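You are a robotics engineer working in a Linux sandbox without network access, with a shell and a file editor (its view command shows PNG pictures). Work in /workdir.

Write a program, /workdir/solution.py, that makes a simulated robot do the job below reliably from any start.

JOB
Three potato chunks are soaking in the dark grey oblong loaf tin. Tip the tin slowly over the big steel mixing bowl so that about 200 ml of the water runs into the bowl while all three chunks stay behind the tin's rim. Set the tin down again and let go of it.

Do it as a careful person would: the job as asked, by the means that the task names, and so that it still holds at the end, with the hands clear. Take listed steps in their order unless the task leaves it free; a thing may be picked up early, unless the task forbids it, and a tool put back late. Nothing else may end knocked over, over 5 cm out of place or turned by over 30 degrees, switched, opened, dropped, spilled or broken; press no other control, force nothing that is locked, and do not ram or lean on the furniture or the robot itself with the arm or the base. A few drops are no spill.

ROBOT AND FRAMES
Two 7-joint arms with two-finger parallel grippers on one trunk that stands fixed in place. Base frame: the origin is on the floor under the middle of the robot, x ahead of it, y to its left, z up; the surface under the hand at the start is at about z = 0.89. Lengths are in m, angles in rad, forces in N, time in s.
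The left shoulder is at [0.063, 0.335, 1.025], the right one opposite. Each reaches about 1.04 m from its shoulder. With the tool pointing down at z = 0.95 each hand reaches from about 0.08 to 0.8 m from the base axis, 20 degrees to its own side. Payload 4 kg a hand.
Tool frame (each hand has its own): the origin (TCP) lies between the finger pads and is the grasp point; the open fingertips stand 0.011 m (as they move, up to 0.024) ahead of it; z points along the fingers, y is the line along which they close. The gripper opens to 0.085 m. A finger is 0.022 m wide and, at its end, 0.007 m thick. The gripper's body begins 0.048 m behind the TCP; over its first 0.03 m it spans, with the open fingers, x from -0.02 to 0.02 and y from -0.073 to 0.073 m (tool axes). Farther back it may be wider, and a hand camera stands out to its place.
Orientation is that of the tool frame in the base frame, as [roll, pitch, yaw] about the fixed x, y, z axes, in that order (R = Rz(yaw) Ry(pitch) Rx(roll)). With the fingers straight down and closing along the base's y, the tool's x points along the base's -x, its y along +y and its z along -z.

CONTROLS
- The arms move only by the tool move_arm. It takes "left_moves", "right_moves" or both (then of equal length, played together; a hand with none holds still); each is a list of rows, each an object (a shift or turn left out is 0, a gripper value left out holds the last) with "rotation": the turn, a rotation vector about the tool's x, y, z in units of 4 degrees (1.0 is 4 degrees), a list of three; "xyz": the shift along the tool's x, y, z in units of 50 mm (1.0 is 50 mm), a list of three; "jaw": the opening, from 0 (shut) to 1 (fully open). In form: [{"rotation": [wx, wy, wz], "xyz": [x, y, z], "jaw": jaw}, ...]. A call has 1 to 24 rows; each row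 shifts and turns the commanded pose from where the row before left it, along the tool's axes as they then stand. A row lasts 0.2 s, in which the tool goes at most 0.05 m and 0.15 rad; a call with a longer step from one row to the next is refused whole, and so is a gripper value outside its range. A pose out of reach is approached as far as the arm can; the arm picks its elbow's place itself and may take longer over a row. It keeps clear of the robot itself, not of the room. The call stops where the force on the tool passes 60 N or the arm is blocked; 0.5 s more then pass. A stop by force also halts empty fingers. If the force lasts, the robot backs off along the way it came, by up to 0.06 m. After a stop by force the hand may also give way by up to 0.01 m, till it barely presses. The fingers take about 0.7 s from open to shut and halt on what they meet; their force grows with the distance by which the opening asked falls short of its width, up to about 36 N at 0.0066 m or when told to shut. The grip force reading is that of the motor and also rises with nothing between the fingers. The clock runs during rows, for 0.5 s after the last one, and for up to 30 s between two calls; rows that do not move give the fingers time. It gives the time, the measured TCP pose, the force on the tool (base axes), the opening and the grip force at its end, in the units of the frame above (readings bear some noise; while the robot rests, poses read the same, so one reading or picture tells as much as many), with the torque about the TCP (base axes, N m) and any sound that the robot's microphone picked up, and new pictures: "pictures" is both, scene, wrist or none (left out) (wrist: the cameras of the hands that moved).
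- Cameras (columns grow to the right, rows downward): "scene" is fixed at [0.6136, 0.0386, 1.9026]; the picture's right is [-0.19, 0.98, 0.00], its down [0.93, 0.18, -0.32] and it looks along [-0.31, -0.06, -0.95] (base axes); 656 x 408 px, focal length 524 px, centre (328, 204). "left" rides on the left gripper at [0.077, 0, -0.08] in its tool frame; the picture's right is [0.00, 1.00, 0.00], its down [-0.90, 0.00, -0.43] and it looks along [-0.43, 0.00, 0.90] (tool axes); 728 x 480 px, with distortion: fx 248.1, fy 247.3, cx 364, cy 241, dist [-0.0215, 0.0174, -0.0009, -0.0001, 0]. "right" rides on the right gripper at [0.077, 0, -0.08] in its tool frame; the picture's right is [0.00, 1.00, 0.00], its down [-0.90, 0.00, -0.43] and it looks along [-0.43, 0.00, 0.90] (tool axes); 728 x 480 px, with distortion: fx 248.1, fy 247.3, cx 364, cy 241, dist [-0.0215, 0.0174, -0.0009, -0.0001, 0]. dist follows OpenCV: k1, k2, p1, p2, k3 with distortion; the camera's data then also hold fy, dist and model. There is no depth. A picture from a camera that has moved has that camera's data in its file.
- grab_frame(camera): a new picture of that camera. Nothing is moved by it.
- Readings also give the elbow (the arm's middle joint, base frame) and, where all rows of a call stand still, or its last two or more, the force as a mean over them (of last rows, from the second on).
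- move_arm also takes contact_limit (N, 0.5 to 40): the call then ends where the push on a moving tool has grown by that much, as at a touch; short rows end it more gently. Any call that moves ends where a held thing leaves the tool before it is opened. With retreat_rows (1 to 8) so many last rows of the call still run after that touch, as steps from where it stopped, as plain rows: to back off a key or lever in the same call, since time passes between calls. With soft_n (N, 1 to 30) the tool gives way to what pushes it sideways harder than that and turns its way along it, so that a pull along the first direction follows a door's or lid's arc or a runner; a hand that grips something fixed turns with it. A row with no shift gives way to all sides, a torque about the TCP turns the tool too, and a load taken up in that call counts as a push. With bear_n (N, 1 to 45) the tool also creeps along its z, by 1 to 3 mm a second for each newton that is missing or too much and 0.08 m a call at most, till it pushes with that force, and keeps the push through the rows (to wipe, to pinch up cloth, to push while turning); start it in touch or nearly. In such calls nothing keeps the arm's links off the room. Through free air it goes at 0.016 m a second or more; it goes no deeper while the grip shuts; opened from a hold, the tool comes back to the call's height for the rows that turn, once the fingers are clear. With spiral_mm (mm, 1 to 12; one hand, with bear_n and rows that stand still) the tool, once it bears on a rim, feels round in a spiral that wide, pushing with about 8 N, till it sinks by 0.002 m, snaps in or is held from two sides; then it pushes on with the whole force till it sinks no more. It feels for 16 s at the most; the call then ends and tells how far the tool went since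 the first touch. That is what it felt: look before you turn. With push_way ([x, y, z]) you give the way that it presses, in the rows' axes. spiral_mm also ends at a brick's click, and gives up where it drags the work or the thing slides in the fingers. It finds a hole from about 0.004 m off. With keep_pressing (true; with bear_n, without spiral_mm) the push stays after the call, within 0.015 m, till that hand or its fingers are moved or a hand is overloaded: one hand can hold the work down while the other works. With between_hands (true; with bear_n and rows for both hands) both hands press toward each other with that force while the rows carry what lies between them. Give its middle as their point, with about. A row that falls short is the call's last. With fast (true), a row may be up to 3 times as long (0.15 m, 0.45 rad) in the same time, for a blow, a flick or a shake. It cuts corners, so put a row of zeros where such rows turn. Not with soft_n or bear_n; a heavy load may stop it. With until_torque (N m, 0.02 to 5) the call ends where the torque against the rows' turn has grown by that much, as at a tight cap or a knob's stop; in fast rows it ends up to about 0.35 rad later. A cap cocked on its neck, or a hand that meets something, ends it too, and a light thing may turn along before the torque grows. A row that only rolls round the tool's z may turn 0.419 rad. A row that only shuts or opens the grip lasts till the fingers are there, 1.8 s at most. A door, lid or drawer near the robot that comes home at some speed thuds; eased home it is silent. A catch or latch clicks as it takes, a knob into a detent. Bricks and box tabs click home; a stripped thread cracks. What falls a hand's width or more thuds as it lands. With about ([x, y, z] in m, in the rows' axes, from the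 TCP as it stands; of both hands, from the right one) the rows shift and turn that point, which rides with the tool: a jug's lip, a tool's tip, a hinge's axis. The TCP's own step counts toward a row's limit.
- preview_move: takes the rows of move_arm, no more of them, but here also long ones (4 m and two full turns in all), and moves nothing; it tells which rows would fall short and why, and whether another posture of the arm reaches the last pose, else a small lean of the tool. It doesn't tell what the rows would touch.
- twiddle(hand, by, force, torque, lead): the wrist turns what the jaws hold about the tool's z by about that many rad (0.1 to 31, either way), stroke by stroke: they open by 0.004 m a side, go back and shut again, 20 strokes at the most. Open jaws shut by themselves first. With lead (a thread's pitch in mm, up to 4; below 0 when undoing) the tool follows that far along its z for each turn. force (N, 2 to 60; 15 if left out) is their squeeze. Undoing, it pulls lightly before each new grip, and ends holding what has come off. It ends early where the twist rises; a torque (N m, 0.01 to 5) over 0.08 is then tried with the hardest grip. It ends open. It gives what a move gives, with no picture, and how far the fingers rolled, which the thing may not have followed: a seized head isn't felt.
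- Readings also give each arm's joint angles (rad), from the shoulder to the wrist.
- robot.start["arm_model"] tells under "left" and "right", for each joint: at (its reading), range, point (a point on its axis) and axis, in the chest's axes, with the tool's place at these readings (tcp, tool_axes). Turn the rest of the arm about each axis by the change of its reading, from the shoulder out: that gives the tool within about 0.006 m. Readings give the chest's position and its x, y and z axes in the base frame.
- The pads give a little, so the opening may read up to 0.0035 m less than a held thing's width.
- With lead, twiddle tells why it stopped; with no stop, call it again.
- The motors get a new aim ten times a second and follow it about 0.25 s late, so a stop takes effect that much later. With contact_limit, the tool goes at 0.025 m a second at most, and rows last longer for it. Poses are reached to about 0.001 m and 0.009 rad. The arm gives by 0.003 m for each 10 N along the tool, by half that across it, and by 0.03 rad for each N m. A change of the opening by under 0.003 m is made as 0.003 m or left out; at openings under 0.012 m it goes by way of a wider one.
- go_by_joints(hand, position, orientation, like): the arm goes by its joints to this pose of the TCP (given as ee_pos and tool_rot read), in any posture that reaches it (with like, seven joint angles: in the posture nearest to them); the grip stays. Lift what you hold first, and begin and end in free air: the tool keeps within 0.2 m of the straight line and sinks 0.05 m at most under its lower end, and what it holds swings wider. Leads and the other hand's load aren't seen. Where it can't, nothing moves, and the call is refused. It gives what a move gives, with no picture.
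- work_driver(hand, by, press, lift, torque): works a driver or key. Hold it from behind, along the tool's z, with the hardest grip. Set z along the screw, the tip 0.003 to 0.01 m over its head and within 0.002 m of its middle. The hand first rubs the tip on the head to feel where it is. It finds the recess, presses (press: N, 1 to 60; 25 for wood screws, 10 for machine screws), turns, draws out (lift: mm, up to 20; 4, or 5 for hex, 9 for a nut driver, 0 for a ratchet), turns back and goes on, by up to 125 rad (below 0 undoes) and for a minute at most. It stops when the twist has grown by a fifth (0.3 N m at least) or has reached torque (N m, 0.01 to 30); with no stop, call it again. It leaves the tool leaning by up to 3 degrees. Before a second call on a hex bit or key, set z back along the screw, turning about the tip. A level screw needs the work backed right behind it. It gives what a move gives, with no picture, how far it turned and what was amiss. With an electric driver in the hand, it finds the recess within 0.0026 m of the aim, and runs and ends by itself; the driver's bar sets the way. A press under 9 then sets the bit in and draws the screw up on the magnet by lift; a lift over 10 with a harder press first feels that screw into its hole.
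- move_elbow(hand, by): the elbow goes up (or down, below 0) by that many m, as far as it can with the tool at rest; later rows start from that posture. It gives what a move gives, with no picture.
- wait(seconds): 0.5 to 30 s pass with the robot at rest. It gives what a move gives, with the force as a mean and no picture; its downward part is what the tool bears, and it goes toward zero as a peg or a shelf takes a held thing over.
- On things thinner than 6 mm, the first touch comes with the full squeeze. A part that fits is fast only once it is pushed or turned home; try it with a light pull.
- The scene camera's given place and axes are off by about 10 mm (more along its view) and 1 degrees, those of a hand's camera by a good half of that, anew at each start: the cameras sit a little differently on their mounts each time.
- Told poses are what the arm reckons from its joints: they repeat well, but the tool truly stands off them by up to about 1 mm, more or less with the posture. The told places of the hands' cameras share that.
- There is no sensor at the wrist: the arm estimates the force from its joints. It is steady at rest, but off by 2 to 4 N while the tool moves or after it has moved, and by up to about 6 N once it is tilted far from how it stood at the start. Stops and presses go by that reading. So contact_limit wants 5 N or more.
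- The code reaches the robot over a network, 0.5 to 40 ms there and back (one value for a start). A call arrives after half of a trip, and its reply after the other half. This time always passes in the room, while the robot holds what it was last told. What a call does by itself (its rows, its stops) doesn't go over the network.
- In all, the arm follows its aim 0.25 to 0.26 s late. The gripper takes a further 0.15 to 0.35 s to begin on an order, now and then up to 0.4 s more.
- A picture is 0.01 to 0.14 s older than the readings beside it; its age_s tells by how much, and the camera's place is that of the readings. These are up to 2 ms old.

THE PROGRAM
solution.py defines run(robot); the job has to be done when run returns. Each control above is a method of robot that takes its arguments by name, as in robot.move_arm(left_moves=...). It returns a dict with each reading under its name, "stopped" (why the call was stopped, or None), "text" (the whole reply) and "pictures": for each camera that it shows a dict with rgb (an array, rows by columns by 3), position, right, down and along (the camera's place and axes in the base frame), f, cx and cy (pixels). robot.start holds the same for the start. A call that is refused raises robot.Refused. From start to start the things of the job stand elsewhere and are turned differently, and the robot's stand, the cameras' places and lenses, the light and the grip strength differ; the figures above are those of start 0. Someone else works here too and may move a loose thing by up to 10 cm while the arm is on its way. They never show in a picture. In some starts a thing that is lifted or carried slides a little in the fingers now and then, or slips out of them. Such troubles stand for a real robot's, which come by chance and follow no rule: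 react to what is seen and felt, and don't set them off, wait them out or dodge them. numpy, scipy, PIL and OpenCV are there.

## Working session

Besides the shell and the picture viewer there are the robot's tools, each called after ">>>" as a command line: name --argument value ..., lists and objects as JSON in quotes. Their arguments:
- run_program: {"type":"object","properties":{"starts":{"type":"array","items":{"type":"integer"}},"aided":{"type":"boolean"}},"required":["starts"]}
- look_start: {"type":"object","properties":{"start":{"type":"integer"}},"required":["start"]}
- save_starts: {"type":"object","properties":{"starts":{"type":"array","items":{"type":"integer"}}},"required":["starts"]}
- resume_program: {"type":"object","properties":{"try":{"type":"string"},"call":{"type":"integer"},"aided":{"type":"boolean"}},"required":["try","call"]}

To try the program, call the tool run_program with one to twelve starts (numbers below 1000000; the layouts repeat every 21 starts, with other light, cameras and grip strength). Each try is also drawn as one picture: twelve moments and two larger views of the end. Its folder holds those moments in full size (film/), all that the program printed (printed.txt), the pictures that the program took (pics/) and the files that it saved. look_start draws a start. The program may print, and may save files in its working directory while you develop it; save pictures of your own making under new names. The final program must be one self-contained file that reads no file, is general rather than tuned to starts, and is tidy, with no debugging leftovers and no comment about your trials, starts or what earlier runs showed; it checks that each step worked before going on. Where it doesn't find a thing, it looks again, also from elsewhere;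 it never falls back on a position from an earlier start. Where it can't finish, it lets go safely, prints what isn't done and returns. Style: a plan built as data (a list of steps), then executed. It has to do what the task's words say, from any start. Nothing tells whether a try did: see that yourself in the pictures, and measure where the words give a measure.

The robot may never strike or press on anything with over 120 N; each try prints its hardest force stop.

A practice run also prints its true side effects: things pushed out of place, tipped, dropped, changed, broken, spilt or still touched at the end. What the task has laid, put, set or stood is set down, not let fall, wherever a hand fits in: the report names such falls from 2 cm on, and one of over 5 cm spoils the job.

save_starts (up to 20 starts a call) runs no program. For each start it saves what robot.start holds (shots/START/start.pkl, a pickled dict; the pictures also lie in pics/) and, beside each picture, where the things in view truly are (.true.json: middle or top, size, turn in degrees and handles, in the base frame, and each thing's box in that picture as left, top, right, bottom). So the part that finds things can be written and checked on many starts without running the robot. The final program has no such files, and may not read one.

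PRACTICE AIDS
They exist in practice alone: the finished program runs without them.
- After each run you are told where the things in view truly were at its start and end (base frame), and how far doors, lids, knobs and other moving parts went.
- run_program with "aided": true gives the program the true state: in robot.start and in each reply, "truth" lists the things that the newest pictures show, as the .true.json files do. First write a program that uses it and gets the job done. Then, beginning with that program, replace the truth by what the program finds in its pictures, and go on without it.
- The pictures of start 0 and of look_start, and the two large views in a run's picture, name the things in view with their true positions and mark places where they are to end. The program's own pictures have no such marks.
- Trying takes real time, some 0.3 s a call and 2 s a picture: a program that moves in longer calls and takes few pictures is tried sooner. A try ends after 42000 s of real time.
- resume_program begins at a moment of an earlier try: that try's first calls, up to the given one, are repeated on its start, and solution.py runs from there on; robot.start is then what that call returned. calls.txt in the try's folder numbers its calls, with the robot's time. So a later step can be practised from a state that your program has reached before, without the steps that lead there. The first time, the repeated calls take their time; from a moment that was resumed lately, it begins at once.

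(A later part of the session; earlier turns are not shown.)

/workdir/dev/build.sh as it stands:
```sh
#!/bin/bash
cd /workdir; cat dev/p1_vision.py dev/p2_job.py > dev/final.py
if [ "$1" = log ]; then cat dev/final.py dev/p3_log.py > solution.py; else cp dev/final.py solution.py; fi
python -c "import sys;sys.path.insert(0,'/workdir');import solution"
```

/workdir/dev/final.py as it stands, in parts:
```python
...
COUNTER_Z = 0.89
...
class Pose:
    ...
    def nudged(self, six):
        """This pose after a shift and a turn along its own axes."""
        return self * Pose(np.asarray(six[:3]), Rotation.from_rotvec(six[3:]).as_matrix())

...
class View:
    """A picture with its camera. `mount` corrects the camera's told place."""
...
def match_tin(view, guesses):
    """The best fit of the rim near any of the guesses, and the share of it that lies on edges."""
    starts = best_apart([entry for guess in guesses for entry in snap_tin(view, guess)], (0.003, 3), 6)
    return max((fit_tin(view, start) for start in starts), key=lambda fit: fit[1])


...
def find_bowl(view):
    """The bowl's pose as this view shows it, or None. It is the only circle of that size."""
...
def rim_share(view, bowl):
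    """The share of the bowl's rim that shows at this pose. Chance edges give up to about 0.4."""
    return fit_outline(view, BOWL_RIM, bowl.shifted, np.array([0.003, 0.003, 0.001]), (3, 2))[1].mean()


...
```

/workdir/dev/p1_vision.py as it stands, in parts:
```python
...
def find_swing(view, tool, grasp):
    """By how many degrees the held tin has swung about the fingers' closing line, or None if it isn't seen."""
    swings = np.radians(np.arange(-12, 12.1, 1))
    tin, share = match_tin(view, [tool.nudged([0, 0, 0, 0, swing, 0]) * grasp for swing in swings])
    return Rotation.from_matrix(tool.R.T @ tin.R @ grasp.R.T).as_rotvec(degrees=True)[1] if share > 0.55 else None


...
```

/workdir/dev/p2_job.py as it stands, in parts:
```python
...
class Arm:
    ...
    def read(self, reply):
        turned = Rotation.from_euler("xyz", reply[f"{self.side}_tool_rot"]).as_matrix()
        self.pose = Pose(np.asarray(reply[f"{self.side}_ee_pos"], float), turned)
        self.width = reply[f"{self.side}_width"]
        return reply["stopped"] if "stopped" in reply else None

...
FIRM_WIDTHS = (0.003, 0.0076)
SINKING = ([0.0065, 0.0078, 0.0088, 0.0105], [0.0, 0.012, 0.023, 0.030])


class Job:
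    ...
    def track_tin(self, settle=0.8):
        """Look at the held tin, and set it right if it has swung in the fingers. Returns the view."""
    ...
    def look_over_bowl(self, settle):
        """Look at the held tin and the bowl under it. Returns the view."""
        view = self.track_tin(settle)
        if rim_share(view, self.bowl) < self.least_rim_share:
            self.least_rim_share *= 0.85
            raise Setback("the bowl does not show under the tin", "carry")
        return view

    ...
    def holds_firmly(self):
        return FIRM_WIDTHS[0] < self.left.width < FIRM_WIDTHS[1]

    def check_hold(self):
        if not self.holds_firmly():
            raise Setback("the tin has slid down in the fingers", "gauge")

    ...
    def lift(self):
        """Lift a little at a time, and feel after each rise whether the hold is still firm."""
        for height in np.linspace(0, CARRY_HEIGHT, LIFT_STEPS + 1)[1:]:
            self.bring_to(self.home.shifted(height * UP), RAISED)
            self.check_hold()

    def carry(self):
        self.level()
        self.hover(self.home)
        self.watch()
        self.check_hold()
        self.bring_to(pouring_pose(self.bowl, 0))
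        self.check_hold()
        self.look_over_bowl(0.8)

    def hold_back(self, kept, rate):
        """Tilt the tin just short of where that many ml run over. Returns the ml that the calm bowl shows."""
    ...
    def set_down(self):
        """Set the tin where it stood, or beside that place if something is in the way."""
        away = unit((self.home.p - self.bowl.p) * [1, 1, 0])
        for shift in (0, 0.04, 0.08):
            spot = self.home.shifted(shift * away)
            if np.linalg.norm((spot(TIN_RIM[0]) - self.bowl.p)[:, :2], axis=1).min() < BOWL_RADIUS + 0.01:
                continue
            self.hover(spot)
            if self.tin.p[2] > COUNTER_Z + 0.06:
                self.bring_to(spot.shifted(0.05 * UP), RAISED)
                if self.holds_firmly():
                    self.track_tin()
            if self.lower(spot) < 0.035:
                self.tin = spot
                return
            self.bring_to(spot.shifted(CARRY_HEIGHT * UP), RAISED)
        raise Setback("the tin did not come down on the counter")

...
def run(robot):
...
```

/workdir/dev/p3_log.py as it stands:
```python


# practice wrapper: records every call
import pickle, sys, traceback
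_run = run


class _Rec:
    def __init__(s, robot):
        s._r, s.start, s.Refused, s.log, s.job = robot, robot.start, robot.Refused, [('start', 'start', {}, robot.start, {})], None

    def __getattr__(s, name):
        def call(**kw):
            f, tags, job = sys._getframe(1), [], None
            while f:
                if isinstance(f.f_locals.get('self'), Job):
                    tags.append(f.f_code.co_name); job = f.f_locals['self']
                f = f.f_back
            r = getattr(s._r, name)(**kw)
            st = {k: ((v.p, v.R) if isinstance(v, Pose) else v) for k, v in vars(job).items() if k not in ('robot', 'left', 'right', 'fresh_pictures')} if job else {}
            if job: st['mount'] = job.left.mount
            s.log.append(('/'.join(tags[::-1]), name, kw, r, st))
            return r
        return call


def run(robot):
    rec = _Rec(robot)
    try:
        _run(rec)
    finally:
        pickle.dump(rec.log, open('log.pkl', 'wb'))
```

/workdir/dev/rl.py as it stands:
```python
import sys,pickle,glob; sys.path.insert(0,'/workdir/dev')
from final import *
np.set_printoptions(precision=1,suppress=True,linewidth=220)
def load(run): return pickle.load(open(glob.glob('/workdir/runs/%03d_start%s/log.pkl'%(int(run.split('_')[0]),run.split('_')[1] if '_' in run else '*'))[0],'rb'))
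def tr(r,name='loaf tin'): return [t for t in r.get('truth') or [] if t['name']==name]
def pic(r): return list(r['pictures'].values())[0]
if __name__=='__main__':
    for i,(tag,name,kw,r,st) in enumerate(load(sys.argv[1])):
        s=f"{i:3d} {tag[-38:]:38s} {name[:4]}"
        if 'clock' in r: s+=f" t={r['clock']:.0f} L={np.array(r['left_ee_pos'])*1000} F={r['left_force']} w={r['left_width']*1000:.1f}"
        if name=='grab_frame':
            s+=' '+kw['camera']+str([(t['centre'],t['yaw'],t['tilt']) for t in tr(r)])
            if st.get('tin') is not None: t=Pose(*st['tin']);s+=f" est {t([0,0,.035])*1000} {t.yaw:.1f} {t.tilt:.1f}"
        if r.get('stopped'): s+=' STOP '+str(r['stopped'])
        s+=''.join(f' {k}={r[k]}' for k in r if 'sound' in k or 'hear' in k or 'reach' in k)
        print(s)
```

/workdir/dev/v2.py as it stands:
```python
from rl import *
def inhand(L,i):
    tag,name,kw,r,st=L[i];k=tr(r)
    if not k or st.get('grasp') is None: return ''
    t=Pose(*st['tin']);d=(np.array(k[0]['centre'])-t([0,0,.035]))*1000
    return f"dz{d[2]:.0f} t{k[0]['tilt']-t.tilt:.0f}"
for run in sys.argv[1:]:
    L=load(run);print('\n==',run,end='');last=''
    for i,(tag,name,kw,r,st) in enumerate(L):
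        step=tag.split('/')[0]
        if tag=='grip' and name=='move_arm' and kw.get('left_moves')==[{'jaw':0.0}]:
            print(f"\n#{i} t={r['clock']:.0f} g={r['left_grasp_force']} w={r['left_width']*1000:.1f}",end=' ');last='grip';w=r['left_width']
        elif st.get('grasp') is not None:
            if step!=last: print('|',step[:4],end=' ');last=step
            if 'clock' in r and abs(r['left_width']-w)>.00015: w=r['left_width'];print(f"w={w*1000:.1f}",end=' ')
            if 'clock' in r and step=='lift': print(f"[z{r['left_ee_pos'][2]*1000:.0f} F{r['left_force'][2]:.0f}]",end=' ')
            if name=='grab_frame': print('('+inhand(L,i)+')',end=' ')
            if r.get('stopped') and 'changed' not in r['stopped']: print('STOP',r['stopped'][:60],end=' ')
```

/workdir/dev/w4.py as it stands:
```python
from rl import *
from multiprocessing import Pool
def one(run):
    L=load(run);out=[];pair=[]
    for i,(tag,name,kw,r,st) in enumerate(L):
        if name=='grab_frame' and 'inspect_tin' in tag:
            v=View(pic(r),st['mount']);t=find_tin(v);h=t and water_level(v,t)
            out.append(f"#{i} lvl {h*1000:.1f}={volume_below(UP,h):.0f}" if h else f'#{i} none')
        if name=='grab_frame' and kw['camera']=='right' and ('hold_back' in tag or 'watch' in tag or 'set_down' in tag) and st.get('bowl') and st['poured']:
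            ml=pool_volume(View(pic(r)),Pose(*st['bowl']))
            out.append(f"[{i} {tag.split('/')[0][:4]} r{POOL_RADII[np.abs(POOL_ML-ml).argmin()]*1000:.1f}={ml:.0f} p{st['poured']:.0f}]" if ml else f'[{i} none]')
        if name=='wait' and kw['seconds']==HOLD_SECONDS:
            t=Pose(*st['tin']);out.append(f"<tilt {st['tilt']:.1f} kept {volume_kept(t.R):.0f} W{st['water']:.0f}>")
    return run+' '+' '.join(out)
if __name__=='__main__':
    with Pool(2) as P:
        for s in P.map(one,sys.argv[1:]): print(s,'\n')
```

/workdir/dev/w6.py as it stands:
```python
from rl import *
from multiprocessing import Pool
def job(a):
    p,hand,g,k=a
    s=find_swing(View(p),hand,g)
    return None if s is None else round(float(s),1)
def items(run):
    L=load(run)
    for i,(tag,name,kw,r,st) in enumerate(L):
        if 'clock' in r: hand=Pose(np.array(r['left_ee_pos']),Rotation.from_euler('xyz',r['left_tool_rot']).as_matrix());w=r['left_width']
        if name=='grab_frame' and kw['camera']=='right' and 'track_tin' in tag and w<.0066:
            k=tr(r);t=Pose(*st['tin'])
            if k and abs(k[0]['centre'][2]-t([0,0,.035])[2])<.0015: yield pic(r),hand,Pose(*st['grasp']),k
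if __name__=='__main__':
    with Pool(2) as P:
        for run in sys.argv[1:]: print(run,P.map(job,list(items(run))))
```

>>> run_program --starts '[4,5,6,7,11,12]' --aided true

```text
start 4: the program ran to its end; ended at 203 s after 76 calls; force stops 0; side effects: none; picture: runs/013_start4/film.png
truly, at the start (base frame, m): loaf tin middle [0.43, 0.12, 0.925], turned 180.0 degrees; steel mixing bowl middle [0.449, -0.213, 0.952], turned 179.0 degrees; potato chunk middle [0.431, 0.119, 0.91], turned 180.0 degrees; potato chunk middle [0.496, 0.118, 0.909], turned 180.0 degrees; wire clasp middle [0.68, -0.286, 1.029], turned to 0.0 degrees (shut 0.0, open 150.0); rosemary sprig middle [0.447, -0.503, 0.966], turned 134.0 degrees; red onion slice middle [0.486, -0.466, 0.938], turned -153.0 degrees
truly, at the end (base frame, m): loaf tin middle [0.429, 0.121, 0.925], turned 179.0 degrees; steel mixing bowl middle [0.449, -0.213, 0.952], turned 179.0 degrees; wire clasp middle [0.68, -0.286, 1.029], turned to 0.0 degrees (shut 0.0, open 150.0); salt jar lid middle [0.704, -0.338, 1.03], turned to -0.0 degrees (shut 0.0, open 125.0); potato chunk middle [0.382, 0.097, 0.91], turned -176.0 degrees; potato chunk middle [0.346, 0.094, 0.907], turned -177.0 degrees; potato chunk middle [0.423, 0.092, 0.909], turned -156.0 degrees; salt jar middle [0.704, -0.338, 0.954], turned -155.0 degrees; lemon half middle [0.669, -0.451, 0.904]; pepper shaker middle [0.715, -0.425, 0.938], turned 180.0 degrees; white wine bottle middle [0.797, -0.409, 1.042], turned -128.0 degrees
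truly, parts that move: wire clasp turns from 0 (shut) to 150 (open) degrees: 0 at the start, 0 to 0 on the way, 0 at the end; salt jar lid turns from 0 (shut) to 125 (open) degrees: -0 at the start, -0 to -0 on the way, -0 at the end; cutlery drawer slides from 0 (shut) to 400 (open) mm: 0 at the start, 0 to 0 on the way, 0 at the end
The tin has swung by 2 degrees in the fingers.
By the tin's level, 202 ml have been poured.
Done.

start 5: the program ran to its end; ended at 337 s after 134 calls; force stops 0; side effects: none; picture: runs/013_start5/film.png
truly, at the start (base frame, m): loaf tin middle [0.48, 0.17, 0.925], turned 180.0 degrees; steel mixing bowl middle [0.492, -0.144, 0.952], turned 5.0 degrees; potato chunk middle [0.481, 0.168, 0.91], turned 180.0 degrees; potato chunk middle [0.546, 0.168, 0.909], turned 180.0 degrees; rosemary sprig middle [0.496, -0.453, 0.966], turned 134.0 degrees; green pepper strip middle [0.414, -0.468, 0.939], turned 178.0 degrees; rosemary sprig middle [0.371, -0.496, 0.958], turned 16.0 degrees; red onion slice middle [0.535, -0.416, 0.938], turned -153.0 degrees
truly, at the end (base frame, m): loaf tin middle [0.464, 0.156, 0.925], turned 179.0 degrees; steel mixing bowl middle [0.492, -0.144, 0.952], turned 5.0 degrees; rosemary sprig middle [0.496, -0.453, 0.966], turned 134.0 degrees; red onion slice middle [0.535, -0.416, 0.938], turned -153.0 degrees; red onion slice middle [0.545, -0.428, 0.936], turned 134.0 degrees; potato chunk middle [0.504, -0.434, 0.923], turned 114.0 degrees; wire clasp middle [0.73, -0.237, 1.029], turned to 0.0 degrees (shut 0.0, open 150.0); potato chunk middle [0.578, -0.427, 0.934], turned -58.0 degrees; orange pepper strip middle [0.461, -0.478, 0.948], turned 161.0 degrees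; potato chunk middle [0.461, -0.462, 0.931], turned -125.0 degrees; green pepper strip middle [0.414, -0.468, 0.939], turned 178.0 degrees; potato chunk middle [0.502, -0.47, 0.933], turned -14.0 degrees; potato chunk middle [0.55, -0.476, 0.944], turned -33.0 degrees; tomato wedge middle [0.567, -0.457, 0.928], turned -26.0 degrees; salt jar lid middle [0.753, -0.288, 1.03], turned to -0.0 degrees (shut 0.0, open 125.0); red pepper strip middle [0.431, -0.496, 0.945], turned -143.0 degrees
truly, parts that move: wire clasp turns from 0 (shut) to 150 (open) degrees: 0 at the start, 0 to 0 on the way, 0 at the end; salt jar lid turns from 0 (shut) to 125 (open) degrees: -0 at the start, -0 to -0 on the way, -0 at the end
Step 'lift': the tin has slid down in the fingers.
Step 'lift': the tin has slid down in the fingers.
Step 'lift': the tin has slid down in the fingers.
The tin has swung by 3 degrees in the fingers.
By the tin's level, 187 ml have been poured.
Done.

start 6: the program ran to its end; ended at 252 s after 90 calls; force stops 0; side effects: none; picture: runs/013_start6/film.png
truly, at the start (base frame, m): loaf tin middle [0.48, 0.17, 0.925], turned 180.0 degrees; steel mixing bowl middle [0.498, -0.172, 0.952], turned -12.0 degrees; potato chunk middle [0.416, 0.168, 0.907], turned -179.0 degrees; potato chunk middle [0.481, 0.168, 0.91], turned 179.0 degrees; potato chunk middle [0.546, 0.169, 0.909], turned 180.0 degrees; rosemary sprig middle [0.496, -0.453, 0.966], turned 134.0 degrees; rosemary sprig middle [0.371, -0.496, 0.958], turned 16.0 degrees; green pepper strip middle [0.414, -0.468, 0.939], turned 178.0 degrees
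truly, at the end (base frame, m): loaf tin middle [0.48, 0.17, 0.925], turned -180.0 degrees; steel mixing bowl middle [0.498, -0.172, 0.952], turned -12.0 degrees; potato chunk middle [0.578, -0.427, 0.934], turned -58.0 degrees; wire clasp middle [0.73, -0.237, 1.029], turned to 0.0 degrees (shut 0.0, open 150.0); tomato wedge middle [0.56, -0.42, 0.905], turned -42.0 degrees; salt jar lid middle [0.753, -0.288, 1.03], turned to -0.0 degrees (shut 0.0, open 125.0); potato chunk middle [0.397, 0.142, 0.907], turned -175.0 degrees; potato chunk middle [0.434, 0.146, 0.91], turned -173.0 degrees; potato chunk middle [0.474, 0.141, 0.909], turned -166.0 degrees; salt jar middle [0.754, -0.288, 0.954], turned -155.0 degrees; lemon half middle [0.719, -0.401, 0.904]; roasting pan middle [0.471, -0.596, 0.927], turned -156.0 degrees; white wine bottle middle [0.847, -0.36, 1.042], turned -128.0 degrees
truly, parts that move: wire clasp turns from 0 (shut) to 150 (open) degrees: 0 at the start, 0 to 0 on the way, 0 at the end; salt jar lid turns from 0 (shut) to 125 (open) degrees: -0 at the start, -0 to -0 on the way, -0 at the end; cutlery drawer slides from 0 (shut) to 400 (open) mm: 0 at the start, 0 to 0 on the way, 0 at the end
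By the tin's level, 202 ml have been poured.
Done.

start 7: the program ran to its end; ended at 258 s after 91 calls; force stops 0; side effects: none; picture: runs/013_start7/film.png
truly, at the start (base frame, m): loaf tin middle [0.48, 0.12, 0.925], turned 180.0 degrees; steel mixing bowl middle [0.482, -0.219, 0.952], turned -65.0 degrees; potato chunk middle [0.416, 0.118, 0.907], turned -180.0 degrees; potato chunk middle [0.481, 0.118, 0.91], turned 179.0 degrees; potato chunk middle [0.546, 0.119, 0.909], turned 180.0 degrees
truly, at the end (base frame, m): loaf tin middle [0.48, 0.121, 0.925], turned 180.0 degrees; steel mixing bowl middle [0.482, -0.219, 0.952], turned -65.0 degrees; red onion slice middle [0.535, -0.466, 0.938], turned -153.0 degrees; tomato wedge middle [0.56, -0.47, 0.905], turned -42.0 degrees; wire clasp middle [0.729, -0.287, 1.029], turned to 0.0 degrees (shut 0.0, open 150.0); potato chunk middle [0.395, 0.095, 0.907], turned -177.0 degrees; potato chunk middle [0.429, 0.101, 0.91], turned -176.0 degrees; salt jar lid middle [0.753, -0.338, 1.03], turned to -0.0 degrees (shut 0.0, open 125.0); potato chunk middle [0.468, 0.095, 0.909], turned 171.0 degrees; shaker cap middle [0.765, -0.425, 0.979], turned 180.0 degrees; salt jar middle [0.754, -0.338, 0.954], turned -155.0 degrees; lemon half middle [0.719, -0.451, 0.904]; roasting pan middle [0.471, -0.646, 0.927], turned -156.0 degrees; pepper shaker middle [0.765, -0.425, 0.938], turned 180.0 degrees; white wine bottle middle [0.847, -0.41, 1.042], turned -128.0 degrees
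truly, parts that move: wire clasp turns from 0 (shut) to 150 (open) degrees: 0 at the start, 0 to 0 on the way, 0 at the end; salt jar lid turns from 0 (shut) to 125 (open) degrees: -0 at the start, -0 to -0 on the way, -0 at the end; cutlery drawer slides from 0 (shut) to 400 (open) mm: 0 at the start, 0 to 0 on the way, 0 at the end
By the tin's level, 198 ml have been poured.
Done.

start 11: the program ran to its end; ended at 209 s after 76 calls; force stops 0; side effects: none; picture: runs/013_start11/film.png
truly, at the start (base frame, m): loaf tin middle [0.53, 0.22, 0.925], turned 180.0 degrees; steel mixing bowl middle [0.546, -0.071, 0.952], turned 18.0 degrees; potato chunk middle [0.466, 0.218, 0.907], turned 180.0 degrees; potato chunk middle [0.531, 0.218, 0.91], turned 179.0 degrees; potato chunk middle [0.596, 0.219, 0.909], turned -180.0 degrees; rosemary sprig middle [0.547, -0.403, 0.966], turned 134.0 degrees; rosemary sprig middle [0.421, -0.446, 0.958], turned 16.0 degrees; green pepper strip middle [0.464, -0.418, 0.939], turned 178.0 degrees; red onion slice middle [0.585, -0.366, 0.938], turned -153.0 degrees; red onion slice middle [0.529, -0.389, 0.921], turned 9.0 degrees; potato chunk middle [0.511, -0.412, 0.931], turned -125.0 degrees; potato chunk middle [0.416, -0.446, 0.931], turned -56.0 degrees; orange pepper strip middle [0.511, -0.428, 0.948], turned 161.0 degrees; potato chunk middle [0.454, -0.437, 0.939], turned 109.0 degrees
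truly, at the end (base frame, m): loaf tin middle [0.527, 0.222, 0.925], turned 180.0 degrees; steel mixing bowl middle [0.546, -0.071, 0.952], turned 18.0 degrees; rosemary sprig middle [0.547, -0.403, 0.966], turned 134.0 degrees; red onion slice middle [0.585, -0.366, 0.938], turned -153.0 degrees; wire clasp middle [0.78, -0.187, 1.029], turned to 0.0 degrees (shut 0.0, open 150.0); red onion slice middle [0.595, -0.378, 0.936], turned 134.0 degrees; potato chunk middle [0.554, -0.384, 0.923], turned 114.0 degrees; potato chunk middle [0.628, -0.377, 0.934], turned -58.0 degrees; salt jar lid middle [0.804, -0.238, 1.03], turned to -0.0 degrees (shut 0.0, open 125.0); tomato wedge middle [0.61, -0.37, 0.905], turned -42.0 degrees; potato chunk middle [0.552, -0.42, 0.933], turned -14.0 degrees; potato chunk middle [0.6, -0.426, 0.944], turned -33.0 degrees; tomato wedge middle [0.617, -0.407, 0.928], turned -26.0 degrees; potato chunk middle [0.443, 0.201, 0.907], turned -174.0 degrees; rosemary sprig middle [0.421, -0.446, 0.958], turned 16.0 degrees; white onion slice middle [0.532, -0.459, 0.947], turned -84.0 degrees
truly, parts that move: wire clasp turns from 0 (shut) to 150 (open) degrees: 0 at the start, 0 to 0 on the way, 0 at the end; salt jar lid turns from 0 (shut) to 125 (open) degrees: -0 at the start, -0 to -0 on the way, -0 at the end
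The tin has swung by 7 degrees in the fingers.
By the tin's level, 206 ml have been poured.
Done.

start 12: the program ran to its end; ended at 219 s after 81 calls; force stops 0; side effects: none; picture: runs/013_start12/film.png
truly, at the start (base frame, m): loaf tin middle [0.43, 0.17, 0.925], turned 180.0 degrees; steel mixing bowl middle [0.452, -0.172, 0.952], turned -97.0 degrees; potato chunk middle [0.431, 0.169, 0.91], turned -180.0 degrees; potato chunk middle [0.496, 0.168, 0.909], turned 180.0 degrees; wire clasp middle [0.68, -0.237, 1.029], turned to 0.0 degrees (shut 0.0, open 150.0); rosemary sprig middle [0.446, -0.453, 0.966], turned 134.0 degrees; red onion slice middle [0.485, -0.416, 0.938], turned -153.0 degrees; salt jar lid middle [0.703, -0.288, 1.03], turned to -0.0 degrees (shut 0.0, open 125.0); red onion slice middle [0.495, -0.428, 0.936], turned 134.0 degrees; potato chunk middle [0.454, -0.434, 0.923], turned 114.0 degrees; green pepper strip middle [0.364, -0.468, 0.939], turned 178.0 degrees; potato chunk middle [0.411, -0.462, 0.931], turned -125.0 degrees; orange pepper strip middle [0.411, -0.478, 0.948], turned 161.0 degrees; potato chunk middle [0.528, -0.427, 0.934], turned -58.0 degrees; rosemary sprig middle [0.321, -0.496, 0.958], turned 16.0 degrees
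truly, at the end (base frame, m): loaf tin middle [0.43, 0.171, 0.925], turned 179.0 degrees; steel mixing bowl middle [0.452, -0.172, 0.952], turned -97.0 degrees; rosemary sprig middle [0.446, -0.453, 0.966], turned 134.0 degrees; red onion slice middle [0.485, -0.416, 0.938], turned -153.0 degrees; red onion slice middle [0.495, -0.428, 0.936], turned 134.0 degrees; potato chunk middle [0.454, -0.434, 0.923], turned 114.0 degrees; orange pepper strip middle [0.411, -0.478, 0.948], turned 161.0 degrees; potato chunk middle [0.528, -0.427, 0.934], turned -58.0 degrees; potato chunk middle [0.411, -0.462, 0.931], turned -125.0 degrees; green pepper strip middle [0.364, -0.468, 0.939], turned 178.0 degrees; potato chunk middle [0.452, -0.47, 0.932], turned -14.0 degrees; potato chunk middle [0.5, -0.476, 0.944], turned -33.0 degrees; tomato wedge middle [0.51, -0.42, 0.905], turned -42.0 degrees; wire clasp middle [0.68, -0.237, 1.029], turned to 0.0 degrees (shut 0.0, open 150.0); red pepper strip middle [0.381, -0.496, 0.945], turned -143.0 degrees; tomato wedge middle [0.517, -0.457, 0.928], turned -26.0 degrees
truly, parts that move: wire clasp turns from 0 (shut) to 150 (open) degrees: 0 at the start, 0 to 0 on the way, 0 at the end; salt jar lid turns from 0 (shut) to 125 (open) degrees: -0 at the start, -0 to -0 on the way, -0 at the end
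By the tin's level, 197 ml have been poured.
Done.
```

```bash
cd /workdir/dev; python v2.py 13_5 13_4 13_11 | cut -c1-330; echo; python w4.py 13_4 13_5 13_6 13_7 13_11 13_12 | grep .
```

```text
== 13_5
#16 t=43 g=36.5 w=6.5 | lift [z948 F-8] [z969 F-9] w=10.5 [z992 F-4] | put_ 
#37 t=89 g=36.6 w=6.5 | lift w=9.7 [z946 F-4] | put_ w=9.2 
#56 t=131 g=36.8 w=5.9 | lift w=6.5 [z947 F-10] [z968 F-9] w=10.5 [z993 F-3] | put_ 
#77 t=178 g=37.0 w=6.5 | lift [z947 F-9] [z968 F-9] [z990 F-8] [z1010 F-10] [z1032 F-11] [z1054 F-10] [z1075 F-10] [z1096 F-9] | carr (dz-1 t-0) (dz-4 t4) | pour w=6.7 (dz-2 t0) (dz-3 t0) (dz-2 t-0) | leve | set_ w=6.5 w=6.7 (dz-3 t1) w=6.5 
== 13_4
#16 t=40 g=38.1 w=6.4 | lift [z947 F-10] [z969 F-9] [z990 F-10] [z1011 F-9] [z1032 F-11] [z1053 F-11] [z1075 F-10] [z1096 F-10] | carr (dz-1 t2) (dz-1 t3) | pour (dz-1 t-0) (dz-1 t-0) (dz-1 t-0) | leve | set_ (dz-1 t1) 
== 13_11
#16 t=40 g=27.7 w=6.0 | lift w=6.4 [z947 F-10] [z970 F-8] [z989 F-7] [z1012 F-9] [z1032 F-9] [z1054 F-8] [z1075 F-9] [z1097 F-8] | carr (dz-1 t-0) (dz-0 t-0) | pour (dz-1 t-0) (dz0 t-0) (dz-0 t-0) | leve | set_ w=6.8 (dz-4 t7) w=7.2 w=6.8 

13_4 #6 lvl 36.0=611 #9 lvl 36.1=612 <tilt 21.2 kept 430 W612> [44 pour r67.0=113 p145] <tilt 23.8 kept 353 W612> [52 pour r72.8=198 p191] [61 set_ r72.8=198 p198] #71 lvl 25.5=410 #74 lvl 25.5=409 
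13_5 #6 lvl 34.2=577 #9 lvl 34.4=580 #27 lvl 34.3=578 #30 lvl 34.7=585 #46 lvl 34.4=580 #49 lvl 34.6=583 #67 lvl 34.3=578 #70 lvl 34.5=581 <tilt 22.4 kept 382 W580> [104 pour r70.2=159 p145] <tilt 23.4 kept 357 W580> [111 pour r72.5=194 p191] [119 set_ r72.3=190 p194] #129 lvl 24.4=389 #132 lvl 24.8=396 
13_6 #6 lvl 33.0=552 #9 lvl 33.1=555 <tilt 23.5 kept 364 W553> [44 pour r69.5=148 p145] <tilt 25.0 kept 337 W553> [52 pour r72.0=186 p191] <tilt 24.5 kept 342 W553> [59 pour r72.3=190 p196] <tilt 25.0 kept 324 W553> [66 pour r73.0=202 p198] [75 set_ r72.8=198 p202] #85 lvl 22.4=351 #88 lvl 22.4=352 
13_7 #6 lvl 31.0=513 #9 lvl 30.8=510 <tilt 25.4 kept 324 W511> [45 pour r69.8=151 p145] <tilt 26.8 kept 296 W511> [53 pour r72.0=186 p191] <tilt 26.6 kept 297 W511> [60 pour r72.3=190 p196] <tilt 27.3 kept 287 W511> [67 pour r73.0=202 p198] [76 set_ r72.8=198 p202] #86 lvl 20.4=316 #89 lvl 20.2=312 
13_11 #6 lvl 30.8=510 #9 lvl 30.8=510 <tilt 25.5 kept 318 W510> [44 pour r69.0=140 p145] <tilt 27.9 kept 267 W510> [52 pour r72.5=194 p191] [60 set_ r72.5=194 p194] #71 lvl 19.9=306 #74 lvl 19.7=303 
13_12 #6 lvl 36.2=615 #9 lvl 35.9=610 <tilt 21.2 kept 420 W612> [43 pour r70.0=155 p145] <tilt 22.0 kept 402 W612> [50 pour r71.3=174 p191] <tilt 22.6 kept 380 W612> [57 pour r73.0=202 p196] [66 set_ r72.8=198 p202] #76 lvl 25.8=415 #79 lvl 25.8=415 
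```

```bash
cd /workdir/dev; cat > w8.py <<'E'
from rl import *
from multiprocessing import Pool
def one(run):
    L=load(run);out=[]
    for i,(tag,name,kw,r,st) in enumerate(L):
        if 'clock' in r: hand=Pose(np.array(r['left_ee_pos']),Rotation.from_euler('xyz',r['left_tool_rot']).as_matrix());w=r['left_width']
        if name!='grab_frame' or kw['camera']!='right': continue
        v=View(pic(r));k=tr(r)
        if tag=='carry/watch' and w<.0082:
            g=Pose(*st['grasp'])
            p,sh=match_tin(v,[hand.nudged([0,0,0,0,a,0])*g for a in np.radians(np.arange(-20,8.1,1))])
            s=Rotation.from_matrix(hand.R.T@p.R@g.R.T).as_rotvec(degrees=True)[1]
            out.append(f"L(sh{sh:.2f} s{s:.1f} true{k[0]['tilt'] if k else None})")
        if tag=='grip': out.append(f"G{match_tin(v,[Pose(*st['tin'])])[1]:.2f}")
        if 'look_over_bowl' in tag: out.append(f"b{rim_share(v,Pose(*st['bowl'])):.2f}")
    a=L[-1][4]['chunk_areas']
    return run+' '+' '.join(out)+f' chunks {np.array(a)/a[0]*100}'
if __name__=='__main__':
    with Pool(2) as P:
        for s in P.map(one,sys.argv[1:]): print(s)
E
python w8.py 11_3 11_9 12_1 12_3 12_9 13_4 13_5 13_6 13_7 13_11 13_12
```

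```text
11_3 G0.76 G0.83 L(sh0.62 s-4.4 true4) L(sh0.67 s0.3 true0) L(sh0.59 s0.0 true0) G0.82 L(sh0.62 s-2.7 true3) L(sh0.54 s-4.0 true3) L(sh0.28 s0.2 true0) L(sh0.44 s1.2 true3) G0.80 L(sh0.53 s-3.1 true2) G0.82 chunks [100.   85.4  87.1  89.4  84.4]
11_9 G0.78 G0.74 L(sh0.40 s0.6 true0) G0.69 L(sh0.43 s-0.0 true0) L(sh0.46 s-3.7 true3) G0.77 L(sh0.31 s-2.8 true4) L(sh0.41 s-1.8 true2) G0.69 L(sh0.36 s0.8 true0) G0.71 L(sh0.48 s0.8 true0) G0.73 chunks [100.   87.3  97.8  83.9  85.3  84.3  84.8]
12_1 G0.75 L(sh0.67 s-0.9 true0) G0.77 L(sh0.70 s-1.1 true0) b0.65 b0.64 b0.70 b0.66 b0.67 chunks [100.   88.6  91.5]
12_3 G0.71 L(sh0.65 s-0.4 true0) b0.63 b0.62 b0.62 b0.67 b0.64 chunks [100.   85.4]
12_9 G0.78 L(sh0.54 s-2.1 true3) b0.65 b0.62 b0.67 b0.69 chunks [100.   85.2]
13_4 G0.81 L(sh0.38 s-2.0 true2) b0.69 b0.65 b0.66 b0.66 chunks [100.   87.9]
13_5 G0.73 G0.68 G0.71 G0.74 L(sh0.59 s0.2 true0) b0.70 b0.67 b0.68 b0.70 chunks [100.   81.2  84.8  82.8  86.2]
13_6 G0.71 L(sh0.30 s0.0 true0) b0.73 b0.73 b0.77 b0.71 b0.76 b0.72 chunks [100.   87.6]
13_7 G0.73 L(sh0.31 s0.4 true0) b0.73 b0.69 b0.73 b0.76 b0.77 b0.72 chunks [100.   90.2]
13_11 G0.86 L(sh0.58 s-0.4 true0) b0.67 b0.62 b0.62 b0.62 chunks [100.   89.2]
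13_12 G0.83 L(sh0.27 s1.9 true0) b0.65 b0.68 b0.64 b0.67 b0.64 chunks [100.   87.5]
```

```bash
cd /workdir/dev; python - <<'E'
s=open('p2_job.py').read()
def rep(a,b):
    global s
    assert s.count(a)==1,(s.count(a),a)
    s=s.replace(a,b)
rep('''        self.check_hold()
        self.look_over_bowl(0.8)
''','''        self.look_over_bowl(0.8)
        self.check_hold()
''')
rep("                if self.holds_firmly():\n                    self.track_tin()","                if self.sunk < HANGING:\n                    self.track_tin()")
rep("0.023, 0.030])\n","0.023, 0.030])\nHANGING = 0.018          # sunk further than this, the tin hangs by its rim and is set down without delay\n")
open('p2_job.py','w').write(s)
s=open('p1_vision.py').read()
rep("np.arange(-12, 12.1, 1)","np.arange(-20, 12.1, 1)")
open('p1_vision.py','w').write(s)
E
./build.sh log; python w6.py 11_1 12_1 12_3 13_4 13_6 13_7 13_11 13_12; sed -n '/^class Job/,$p' p2_job.py
```

```text
11_1 [-0.8, -0.1, -1.5, -0.7, -1.2, -0.5, 0.0]
12_1 [-0.7, -0.4, -0.4]
12_3 []
13_4 [-1.9, 0.3, 0.3, 0.2, -0.4]
13_6 [0.1, 0.1, 0.3, 0.3, 0.2, 0.3, -0.2]
13_7 [-0.6, -0.4, -0.4, -0.5, -0.4, -0.4, -0.8]
13_11 [-0.1, 0.1, -0.0, -0.0]
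13_12 [0.9, 0.8, 0.7, 0.7, 0.6, 0.6]
class Job:
    """The left hand handles the tin. The right hand's camera watches the bowl and the held tin."""

    def __init__(self, robot):
        self.robot = robot
        self.left, self.right = Arm(robot, "left"), Arm(robot, "right")
        self.fresh_pictures = robot.start["pictures"]
        self.tin = self.bowl = None
        self.home = None         # where the tin was taken from
        self.grasp = None        # the tin's pose in the hand, while it is held
        self.sunk = self.tilt = 0.0
        self.least_rim_share = 0.48
        self.water = None        # ml in the tin and the bowl together
        self.poured = 0.0
        self.short = True        # whether water was still wanted when the tin was last gauged
        self.chunk_areas = []

    # -- looking

    def survey_views(self):
        pictures, self.fresh_pictures = self.fresh_pictures, {}
        for camera in ("left", "right", "scene"):
            if camera in pictures:
                yield View(pictures[camera])
        for x, y in ((0.45, 0.2), (0.42, 0.35), (0.6, 0.25)):
            self.left.park()
            yield self.left.look_from(np.array([x, y, 1.36]), np.array([x, y - 0.1, COUNTER_Z]), [0, -1, 0])
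            yield View(self.robot.grab_frame(camera="scene")["pictures"]["scene"])

    def find(self):
        tin = bowl = None
        for view in self.survey_views():
            tin, bowl = tin or find_tin(view), bowl or find_bowl(view)
            if tin and bowl:
                self.tin, self.bowl = on_counter(*tin.p[:2], tin.yaw), bowl
                return
        raise Setback("the bowl is not to be seen" if tin else "the tin is not to be seen standing")

    def watch(self):
        for _ in range(4):
            foot = on_counter(*self.bowl.p[:2])
            bowl = find_bowl(self.right.look_from(foot([-0.04, -0.14, 0.39]), foot([0, 0.06, 0.04]), [0, 1, 0]))
            if bowl is None:
                break
            self.bowl = bowl
            if np.linalg.norm((bowl.p - foot.p)[:2]) < 0.025:
                return
        raise Setback("the bowl is not where it was", "find")

    def tin_stayed(self, seen_before, share_before):
        seen, share = fit_tin(self.right.look(0), seen_before)
        return share > 0.6 * share_before and seen.gap(seen_before)[0] < 0.008

    def inspect_tin(self):
        """Look into the standing tin from two sides. Returns the ml in it and the area of its chunks."""
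        self.left.park()
        for aside in (0, 0.015, -0.015, 0):
            views, sightings = [], []
            for top in (-self.tin.R[:, 1], self.tin.R[:, 0]):
                views.append(self.left.look_from(self.tin([aside, aside, 0.255]), self.tin.p, top))
                sightings.append(find_tin(views[-1]))
                if sightings[-1] is None:
                    raise Setback("the tin is not where it was", "find")
            shift, self.tin = self.tin.gap(sightings[-1])[0], on_counter(*sightings[-1].p[:2], sightings[-1].yaw)
            agreed = calibrate(views, sightings)
            levels = list(map(water_level, views, sightings))
            if agreed and shift < 0.04 and None not in levels and np.ptp(levels) < 0.0015:
                self.left.mount, self.tin = agreed
                return volume_below(UP, np.mean(levels)), max(map(chunk_area, views, sightings))
        raise Setback("the water in the tin cannot be measured")

    def gauge(self):
        in_tin, area = self.inspect_tin()
        self.chunk_areas.append(area)
        if self.water and self.poured:
            self.poured = max(self.water - in_tin, 0.0)
        else:
            self.water = in_tin + self.poured
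        self.short = self.poured < WANTED_ML - SHORT_ML

    def track_tin(self, settle=0.8):
        """Look at the held tin, and set it right if it has swung in the fingers. Returns the view."""
        for step_back in (0, 0.02):
            if step_back:
                self.right.reach(self.right.pose.shifted(step_back * UP))
            view = self.right.look(settle)
            self.left.rest(0.5)
            self.feel_tin()
            swing = find_swing(view, self.left.pose, self.grasp)
            if step_back:
                self.right.reach(self.right.pose.shifted(-step_back * UP))
            if swing is not None:
                break
        if swing is not None and abs(swing) > LEAST_SWING:
            print(f"The tin has swung by {abs(swing):.0f} degrees in the fingers.")
            intended = self.tin
            self.grasp = Pose(np.zeros(3), turn([0, 1, 0], swing)) * self.grasp
            self.feel_tin()
            self.bring_to(intended, (0.004, 0.5))
        return view

    def look_over_bowl(self, settle):
        """Look at the held tin and the bowl under it. Returns the view."""
        view = self.track_tin(settle)
        if rim_share(view, self.bowl) < self.least_rim_share:
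            self.least_rim_share *= 0.85
            raise Setback("the bowl does not show under the tin", "carry")
        return view

    # -- handling

    def feel_tin(self):
        """Make sure that the tin is still between the fingers, and reckon its pose from the hand's."""
        if self.left.width < FIRM_WIDTHS[0]:
            self.let_go()
            self.water = None
            raise Setback("the tin slipped out of the fingers", "find")
        further = np.interp(self.left.width, *SINKING) - self.sunk
        if further > 0.002:
            self.sunk, self.grasp = self.sunk + further, self.grasp.shifted([0, 0, further])
        self.tin = self.left.pose * self.grasp

    def holds_firmly(self):
        return FIRM_WIDTHS[0] < self.left.width < FIRM_WIDTHS[1]

    def check_hold(self):
        if not self.holds_firmly():
            raise Setback("the tin has slid down in the fingers", "gauge")

    def bring(self, path, pace):
        """Take the held tin along path(0..1)."""
        hand = self.grasp.inverse()
        stopped = self.left.follow(lambda share: path(share) * hand, pace)
        self.feel_tin()
        if stopped or self.left.pose.gap(path(1) * hand)[0] > 0.015:
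            raise Setback(f"the tin did not get to its place ({stopped or 'out of reach'})", "find")

    def bring_to(self, target, pace=LOADED):
        start = self.tin
        self.bring(lambda share: start.towards(target, share), pace)

    def hover(self, spot):
        """Bring the tin over a spot, unless it is there."""
        if np.linalg.norm((spot.p - self.tin.p)[:2]) > 0.025:
            self.bring_to(spot.shifted(CARRY_HEIGHT * UP))

    def tip(self, degrees, rate):
        """Tip the tin about its lip, by at most `rate` degrees a second."""
        start, self.tilt = self.tilt, max(degrees, 0.0)
        self.bring(lambda share: pouring_pose(self.bowl, start + share * (self.tilt - start)), (0.01, rate / 5))

    def lower(self, spot):
        """Let the held tin down over a spot till it bears on something. Returns its height over the counter."""
        self.left.move(spot.shifted(-0.02 * UP) * self.grasp.inverse(), (0.003, 1), contact_limit=15)
        self.feel_tin()
        return self.tin.p[2] - COUNTER_Z

    def grip(self):
        hand = self.tin * GRIP
        sighting = match_tin(self.right.look(0), [self.tin])
        self.left.reach(hand.nudged(STAND_OFF), jaw=GRIP_JAW)
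        if not self.tin_stayed(*sighting):
            raise Setback("the tin has been moved", "gauge")
        if not self.left.move(hand, (0.005, 1), contact_limit=10) and self.tin_stayed(*sighting):
            self.left.set_jaw(0.0)
        if not self.holds_firmly():
            self.let_go()
            raise Setback("the fingers did not shut on the tin's wall", "gauge")
        self.home, self.grasp = self.tin, self.left.pose.inverse() * self.tin

    def lift(self):
        """Lift a little at a time, and feel after each rise whether the hold is still firm."""
        for height in np.linspace(0, CARRY_HEIGHT, LIFT_STEPS + 1)[1:]:
            self.bring_to(self.home.shifted(height * UP), RAISED)
            self.check_hold()

    def carry(self):
        self.level()
        self.hover(self.home)
        self.watch()
        self.check_hold()
        self.bring_to(pouring_pose(self.bowl, 0))
        self.look_over_bowl(0.8)
        self.check_hold()

    def hold_back(self, kept, rate):
        """Tilt the tin just short of where that many ml run over. Returns the ml that the calm bowl shows."""
        self.tip(tilt_keeping(kept) - 3, rate)
        return pool_volume(self.look_over_bowl(3), self.bowl)

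    def pour(self):
        """Pour in ever smaller helpings, and learn from the bowl how far the tilt misjudges each."""
        shown = self.hold_back(self.water - self.poured, 5)
        unshown = self.poured - shown if shown and abs(self.poured - shown) < MOST_MISJUDGED_ML else 0.0
        misjudged = 0.0
        for margin in MARGINS_ML:
            missing = WANTED_ML - self.poured
            if missing < NEAR_ML:
                return
            self.check_hold()
            helping = max(missing - margin, LEAST_HELPING_ML)
            before, in_tin = self.poured, self.water - self.poured
            self.poured += helping
            self.tip(tilt_keeping(in_tin - misjudged - excess_for(helping)), 1)
            self.left.rest(HOLD_SECONDS)
            hand, grasp = self.left.pose, self.grasp
            shown = self.hold_back(in_tin - misjudged - helping, 2)
            if shown:
                self.poured = shown + unshown
                kept = max(volume_kept((hand * held).R) for held in (grasp, self.grasp))
                misjudged = in_tin - kept - excess_for(self.poured - before)
                misjudged = np.clip(misjudged, -MOST_MISJUDGED_ML, MOST_MISJUDGED_ML)

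    def level(self):
        if self.tilt:
            self.tip(0, 6)
            self.left.rest(2)

    def set_down(self):
        """Set the tin where it stood, or beside that place if something is in the way."""
        away = unit((self.home.p - self.bowl.p) * [1, 1, 0])
        for shift in (0, 0.04, 0.08):
            spot = self.home.shifted(shift * away)
            if np.linalg.norm((spot(TIN_RIM[0]) - self.bowl.p)[:, :2], axis=1).min() < BOWL_RADIUS + 0.01:
                continue
            self.hover(spot)
            if self.tin.p[2] > COUNTER_Z + 0.06:
                self.bring_to(spot.shifted(0.05 * UP), RAISED)
                if self.sunk < HANGING:
                    self.track_tin()
            if self.lower(spot) < 0.035:
                self.tin = spot
                return
            self.bring_to(spot.shifted(CARRY_HEIGHT * UP), RAISED)
        raise Setback("the tin did not come down on the counter")

    def let_go(self):
        self.grasp, self.sunk, self.tilt = None, 0.0, 0.0
        self.left.set_jaw(GRIP_JAW)
        self.left.move(self.left.pose.nudged(STAND_OFF))

    def confirm(self):
        self.gauge()
        print(f"By the tin's level, {self.poured:.0f} ml have been poured.")
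        if self.chunk_areas[-1] < 0.7 * self.chunk_areas[0]:
            raise Setback("a chunk seems to be missing from the tin")
        if self.poured > WANTED_ML + OVER_ML:
            raise Setback("that is too much")
        if self.short:
            raise Setback("that is too little", "grip")

    def clear(self):
        self.left.park()

    def put_back(self):
        """Set a held tin down and let go of it, whatever step has failed."""
        try:
            if self.grasp:
                self.level()
                self.set_down()
        except (Setback, self.robot.Refused):
            with suppress(Setback, self.robot.Refused):
                if self.grasp:
                    self.lower(on_counter(*self.tin.p[:2], self.tin.yaw))
        if self.grasp:
            self.let_go()


# Name, what it does, action, and whether it is needed only while the bowl is short of water.
PLAN = [
    ("find", "find the tin and the bowl", Job.find, False),
    ("watch", "get a view into the bowl", Job.watch, False),
    ("gauge", "measure the water in the tin", Job.gauge, False),
    ("grip", "grip the tin's wall", Job.grip, True),
    ("lift", "lift the tin", Job.lift, True),
    ("carry", "carry the tin over the bowl", Job.carry, True),
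    ("pour", f"pour {WANTED_ML} ml into the bowl", Job.pour, True),
    ("level", "tip the tin back", Job.level, True),
    ("set down", "set the tin down", Job.set_down, True),
    ("let go", "let go of the tin", Job.let_go, True),
    ("confirm", "confirm the amount and the chunks", Job.confirm, False),
    ("clear", "take the hand clear", Job.clear, False),
]
MOST_SETBACKS = 12


def run(robot):
    job = Job(robot)
    names = [step[0] for step in PLAN]
    index = setbacks = 0
    while index < len(PLAN):
        name, _, action, only_if_short = PLAN[index]
        try:
            if job.short or not only_if_short:
                action(job)
            index += 1
        except (Setback, robot.Refused) as trouble:
            print(f"Step '{name}': {trouble}.")
            setbacks += 1
            resume = getattr(trouble, "resume", None) if setbacks <= MOST_SETBACKS else None
            if resume != "carry":
                job.put_back()
            if resume is None:
                job.clear()
                undone = "; ".join(step[1] for step in PLAN[index:-1])
                print(f"Not done: {undone}. About {job.poured:.0f} ml have been poured.")
                return
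            index = names.index(resume)
    print("Done.")
```

```bash
cd /workdir/dev; cat > w9.py <<'E'
from rl import *
from multiprocessing import Pool
def one(run):
    L=load(run);out=[]
    for i,(tag,name,kw,r,st) in enumerate(L):
        if name!='grab_frame' or kw['camera']!='right': continue
        if tag.endswith('watch') or (run[:2]=='11' and 'track' in tag and i<110):
            v=View(pic(r));b=find_bowl(v)
            if b is None: out.append('-');continue
            d=np.linalg.norm((b.p-st['bowl'][0])[:2])
            if tag.endswith('watch') or d>.05: out.append(f"{rim_share(v,b):.2f}"+(f'(d{d*1000:.0f} z{(b.p[2]-COUNTER_Z)*1000:.0f})' if d>.02 else ''))
    return run+' '+' '.join(out)
if __name__=='__main__':
    with Pool(2) as P:
        for s in P.map(one,sys.argv[1:]): print(s)
E
python w9.py 11_1 11_3 11_8 11_9 11_10 12_1 13_4 13_5 13_6 13_7 13_11 13_12
```

```text
11_1 0.88 0.89 - 0.88 0.88 - 0.87 0.87 0.88 0.88 0.89 0.88 0.88 0.87 0.79 0.81 0.42(d100 z8) 0.83
11_3 0.88 0.89 0.43(d243 z8) - 0.84 0.88 - 0.88 - 0.89 - 0.89 0.89 0.88 0.87 0.89 0.87 0.88 0.88
11_8 0.86 0.85 - 0.85 - 0.82 - 0.83 0.82 - 0.80 - 0.82 0.82 0.84 0.82 0.82 0.83 0.82 0.81 0.81 0.82 0.82
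11_9 0.91 0.89 0.89 - 0.90 0.88 0.38(d250 z12) 0.89 0.88 0.90 0.89 0.89 0.88 0.88 0.91 0.88 0.86
11_10 0.93 0.95 0.42(d258 z-1) 0.95 0.96 0.26(d248 z6) 0.95 0.96 0.96 0.94 0.94 0.95 0.96 0.93 0.96 0.96
12_1 0.87 0.88 0.87
13_4 0.89 0.82
13_5 0.93 0.92
13_6 0.90 0.97
13_7 0.87 0.89
13_11 0.94 0.93
13_12 0.93 0.93
```

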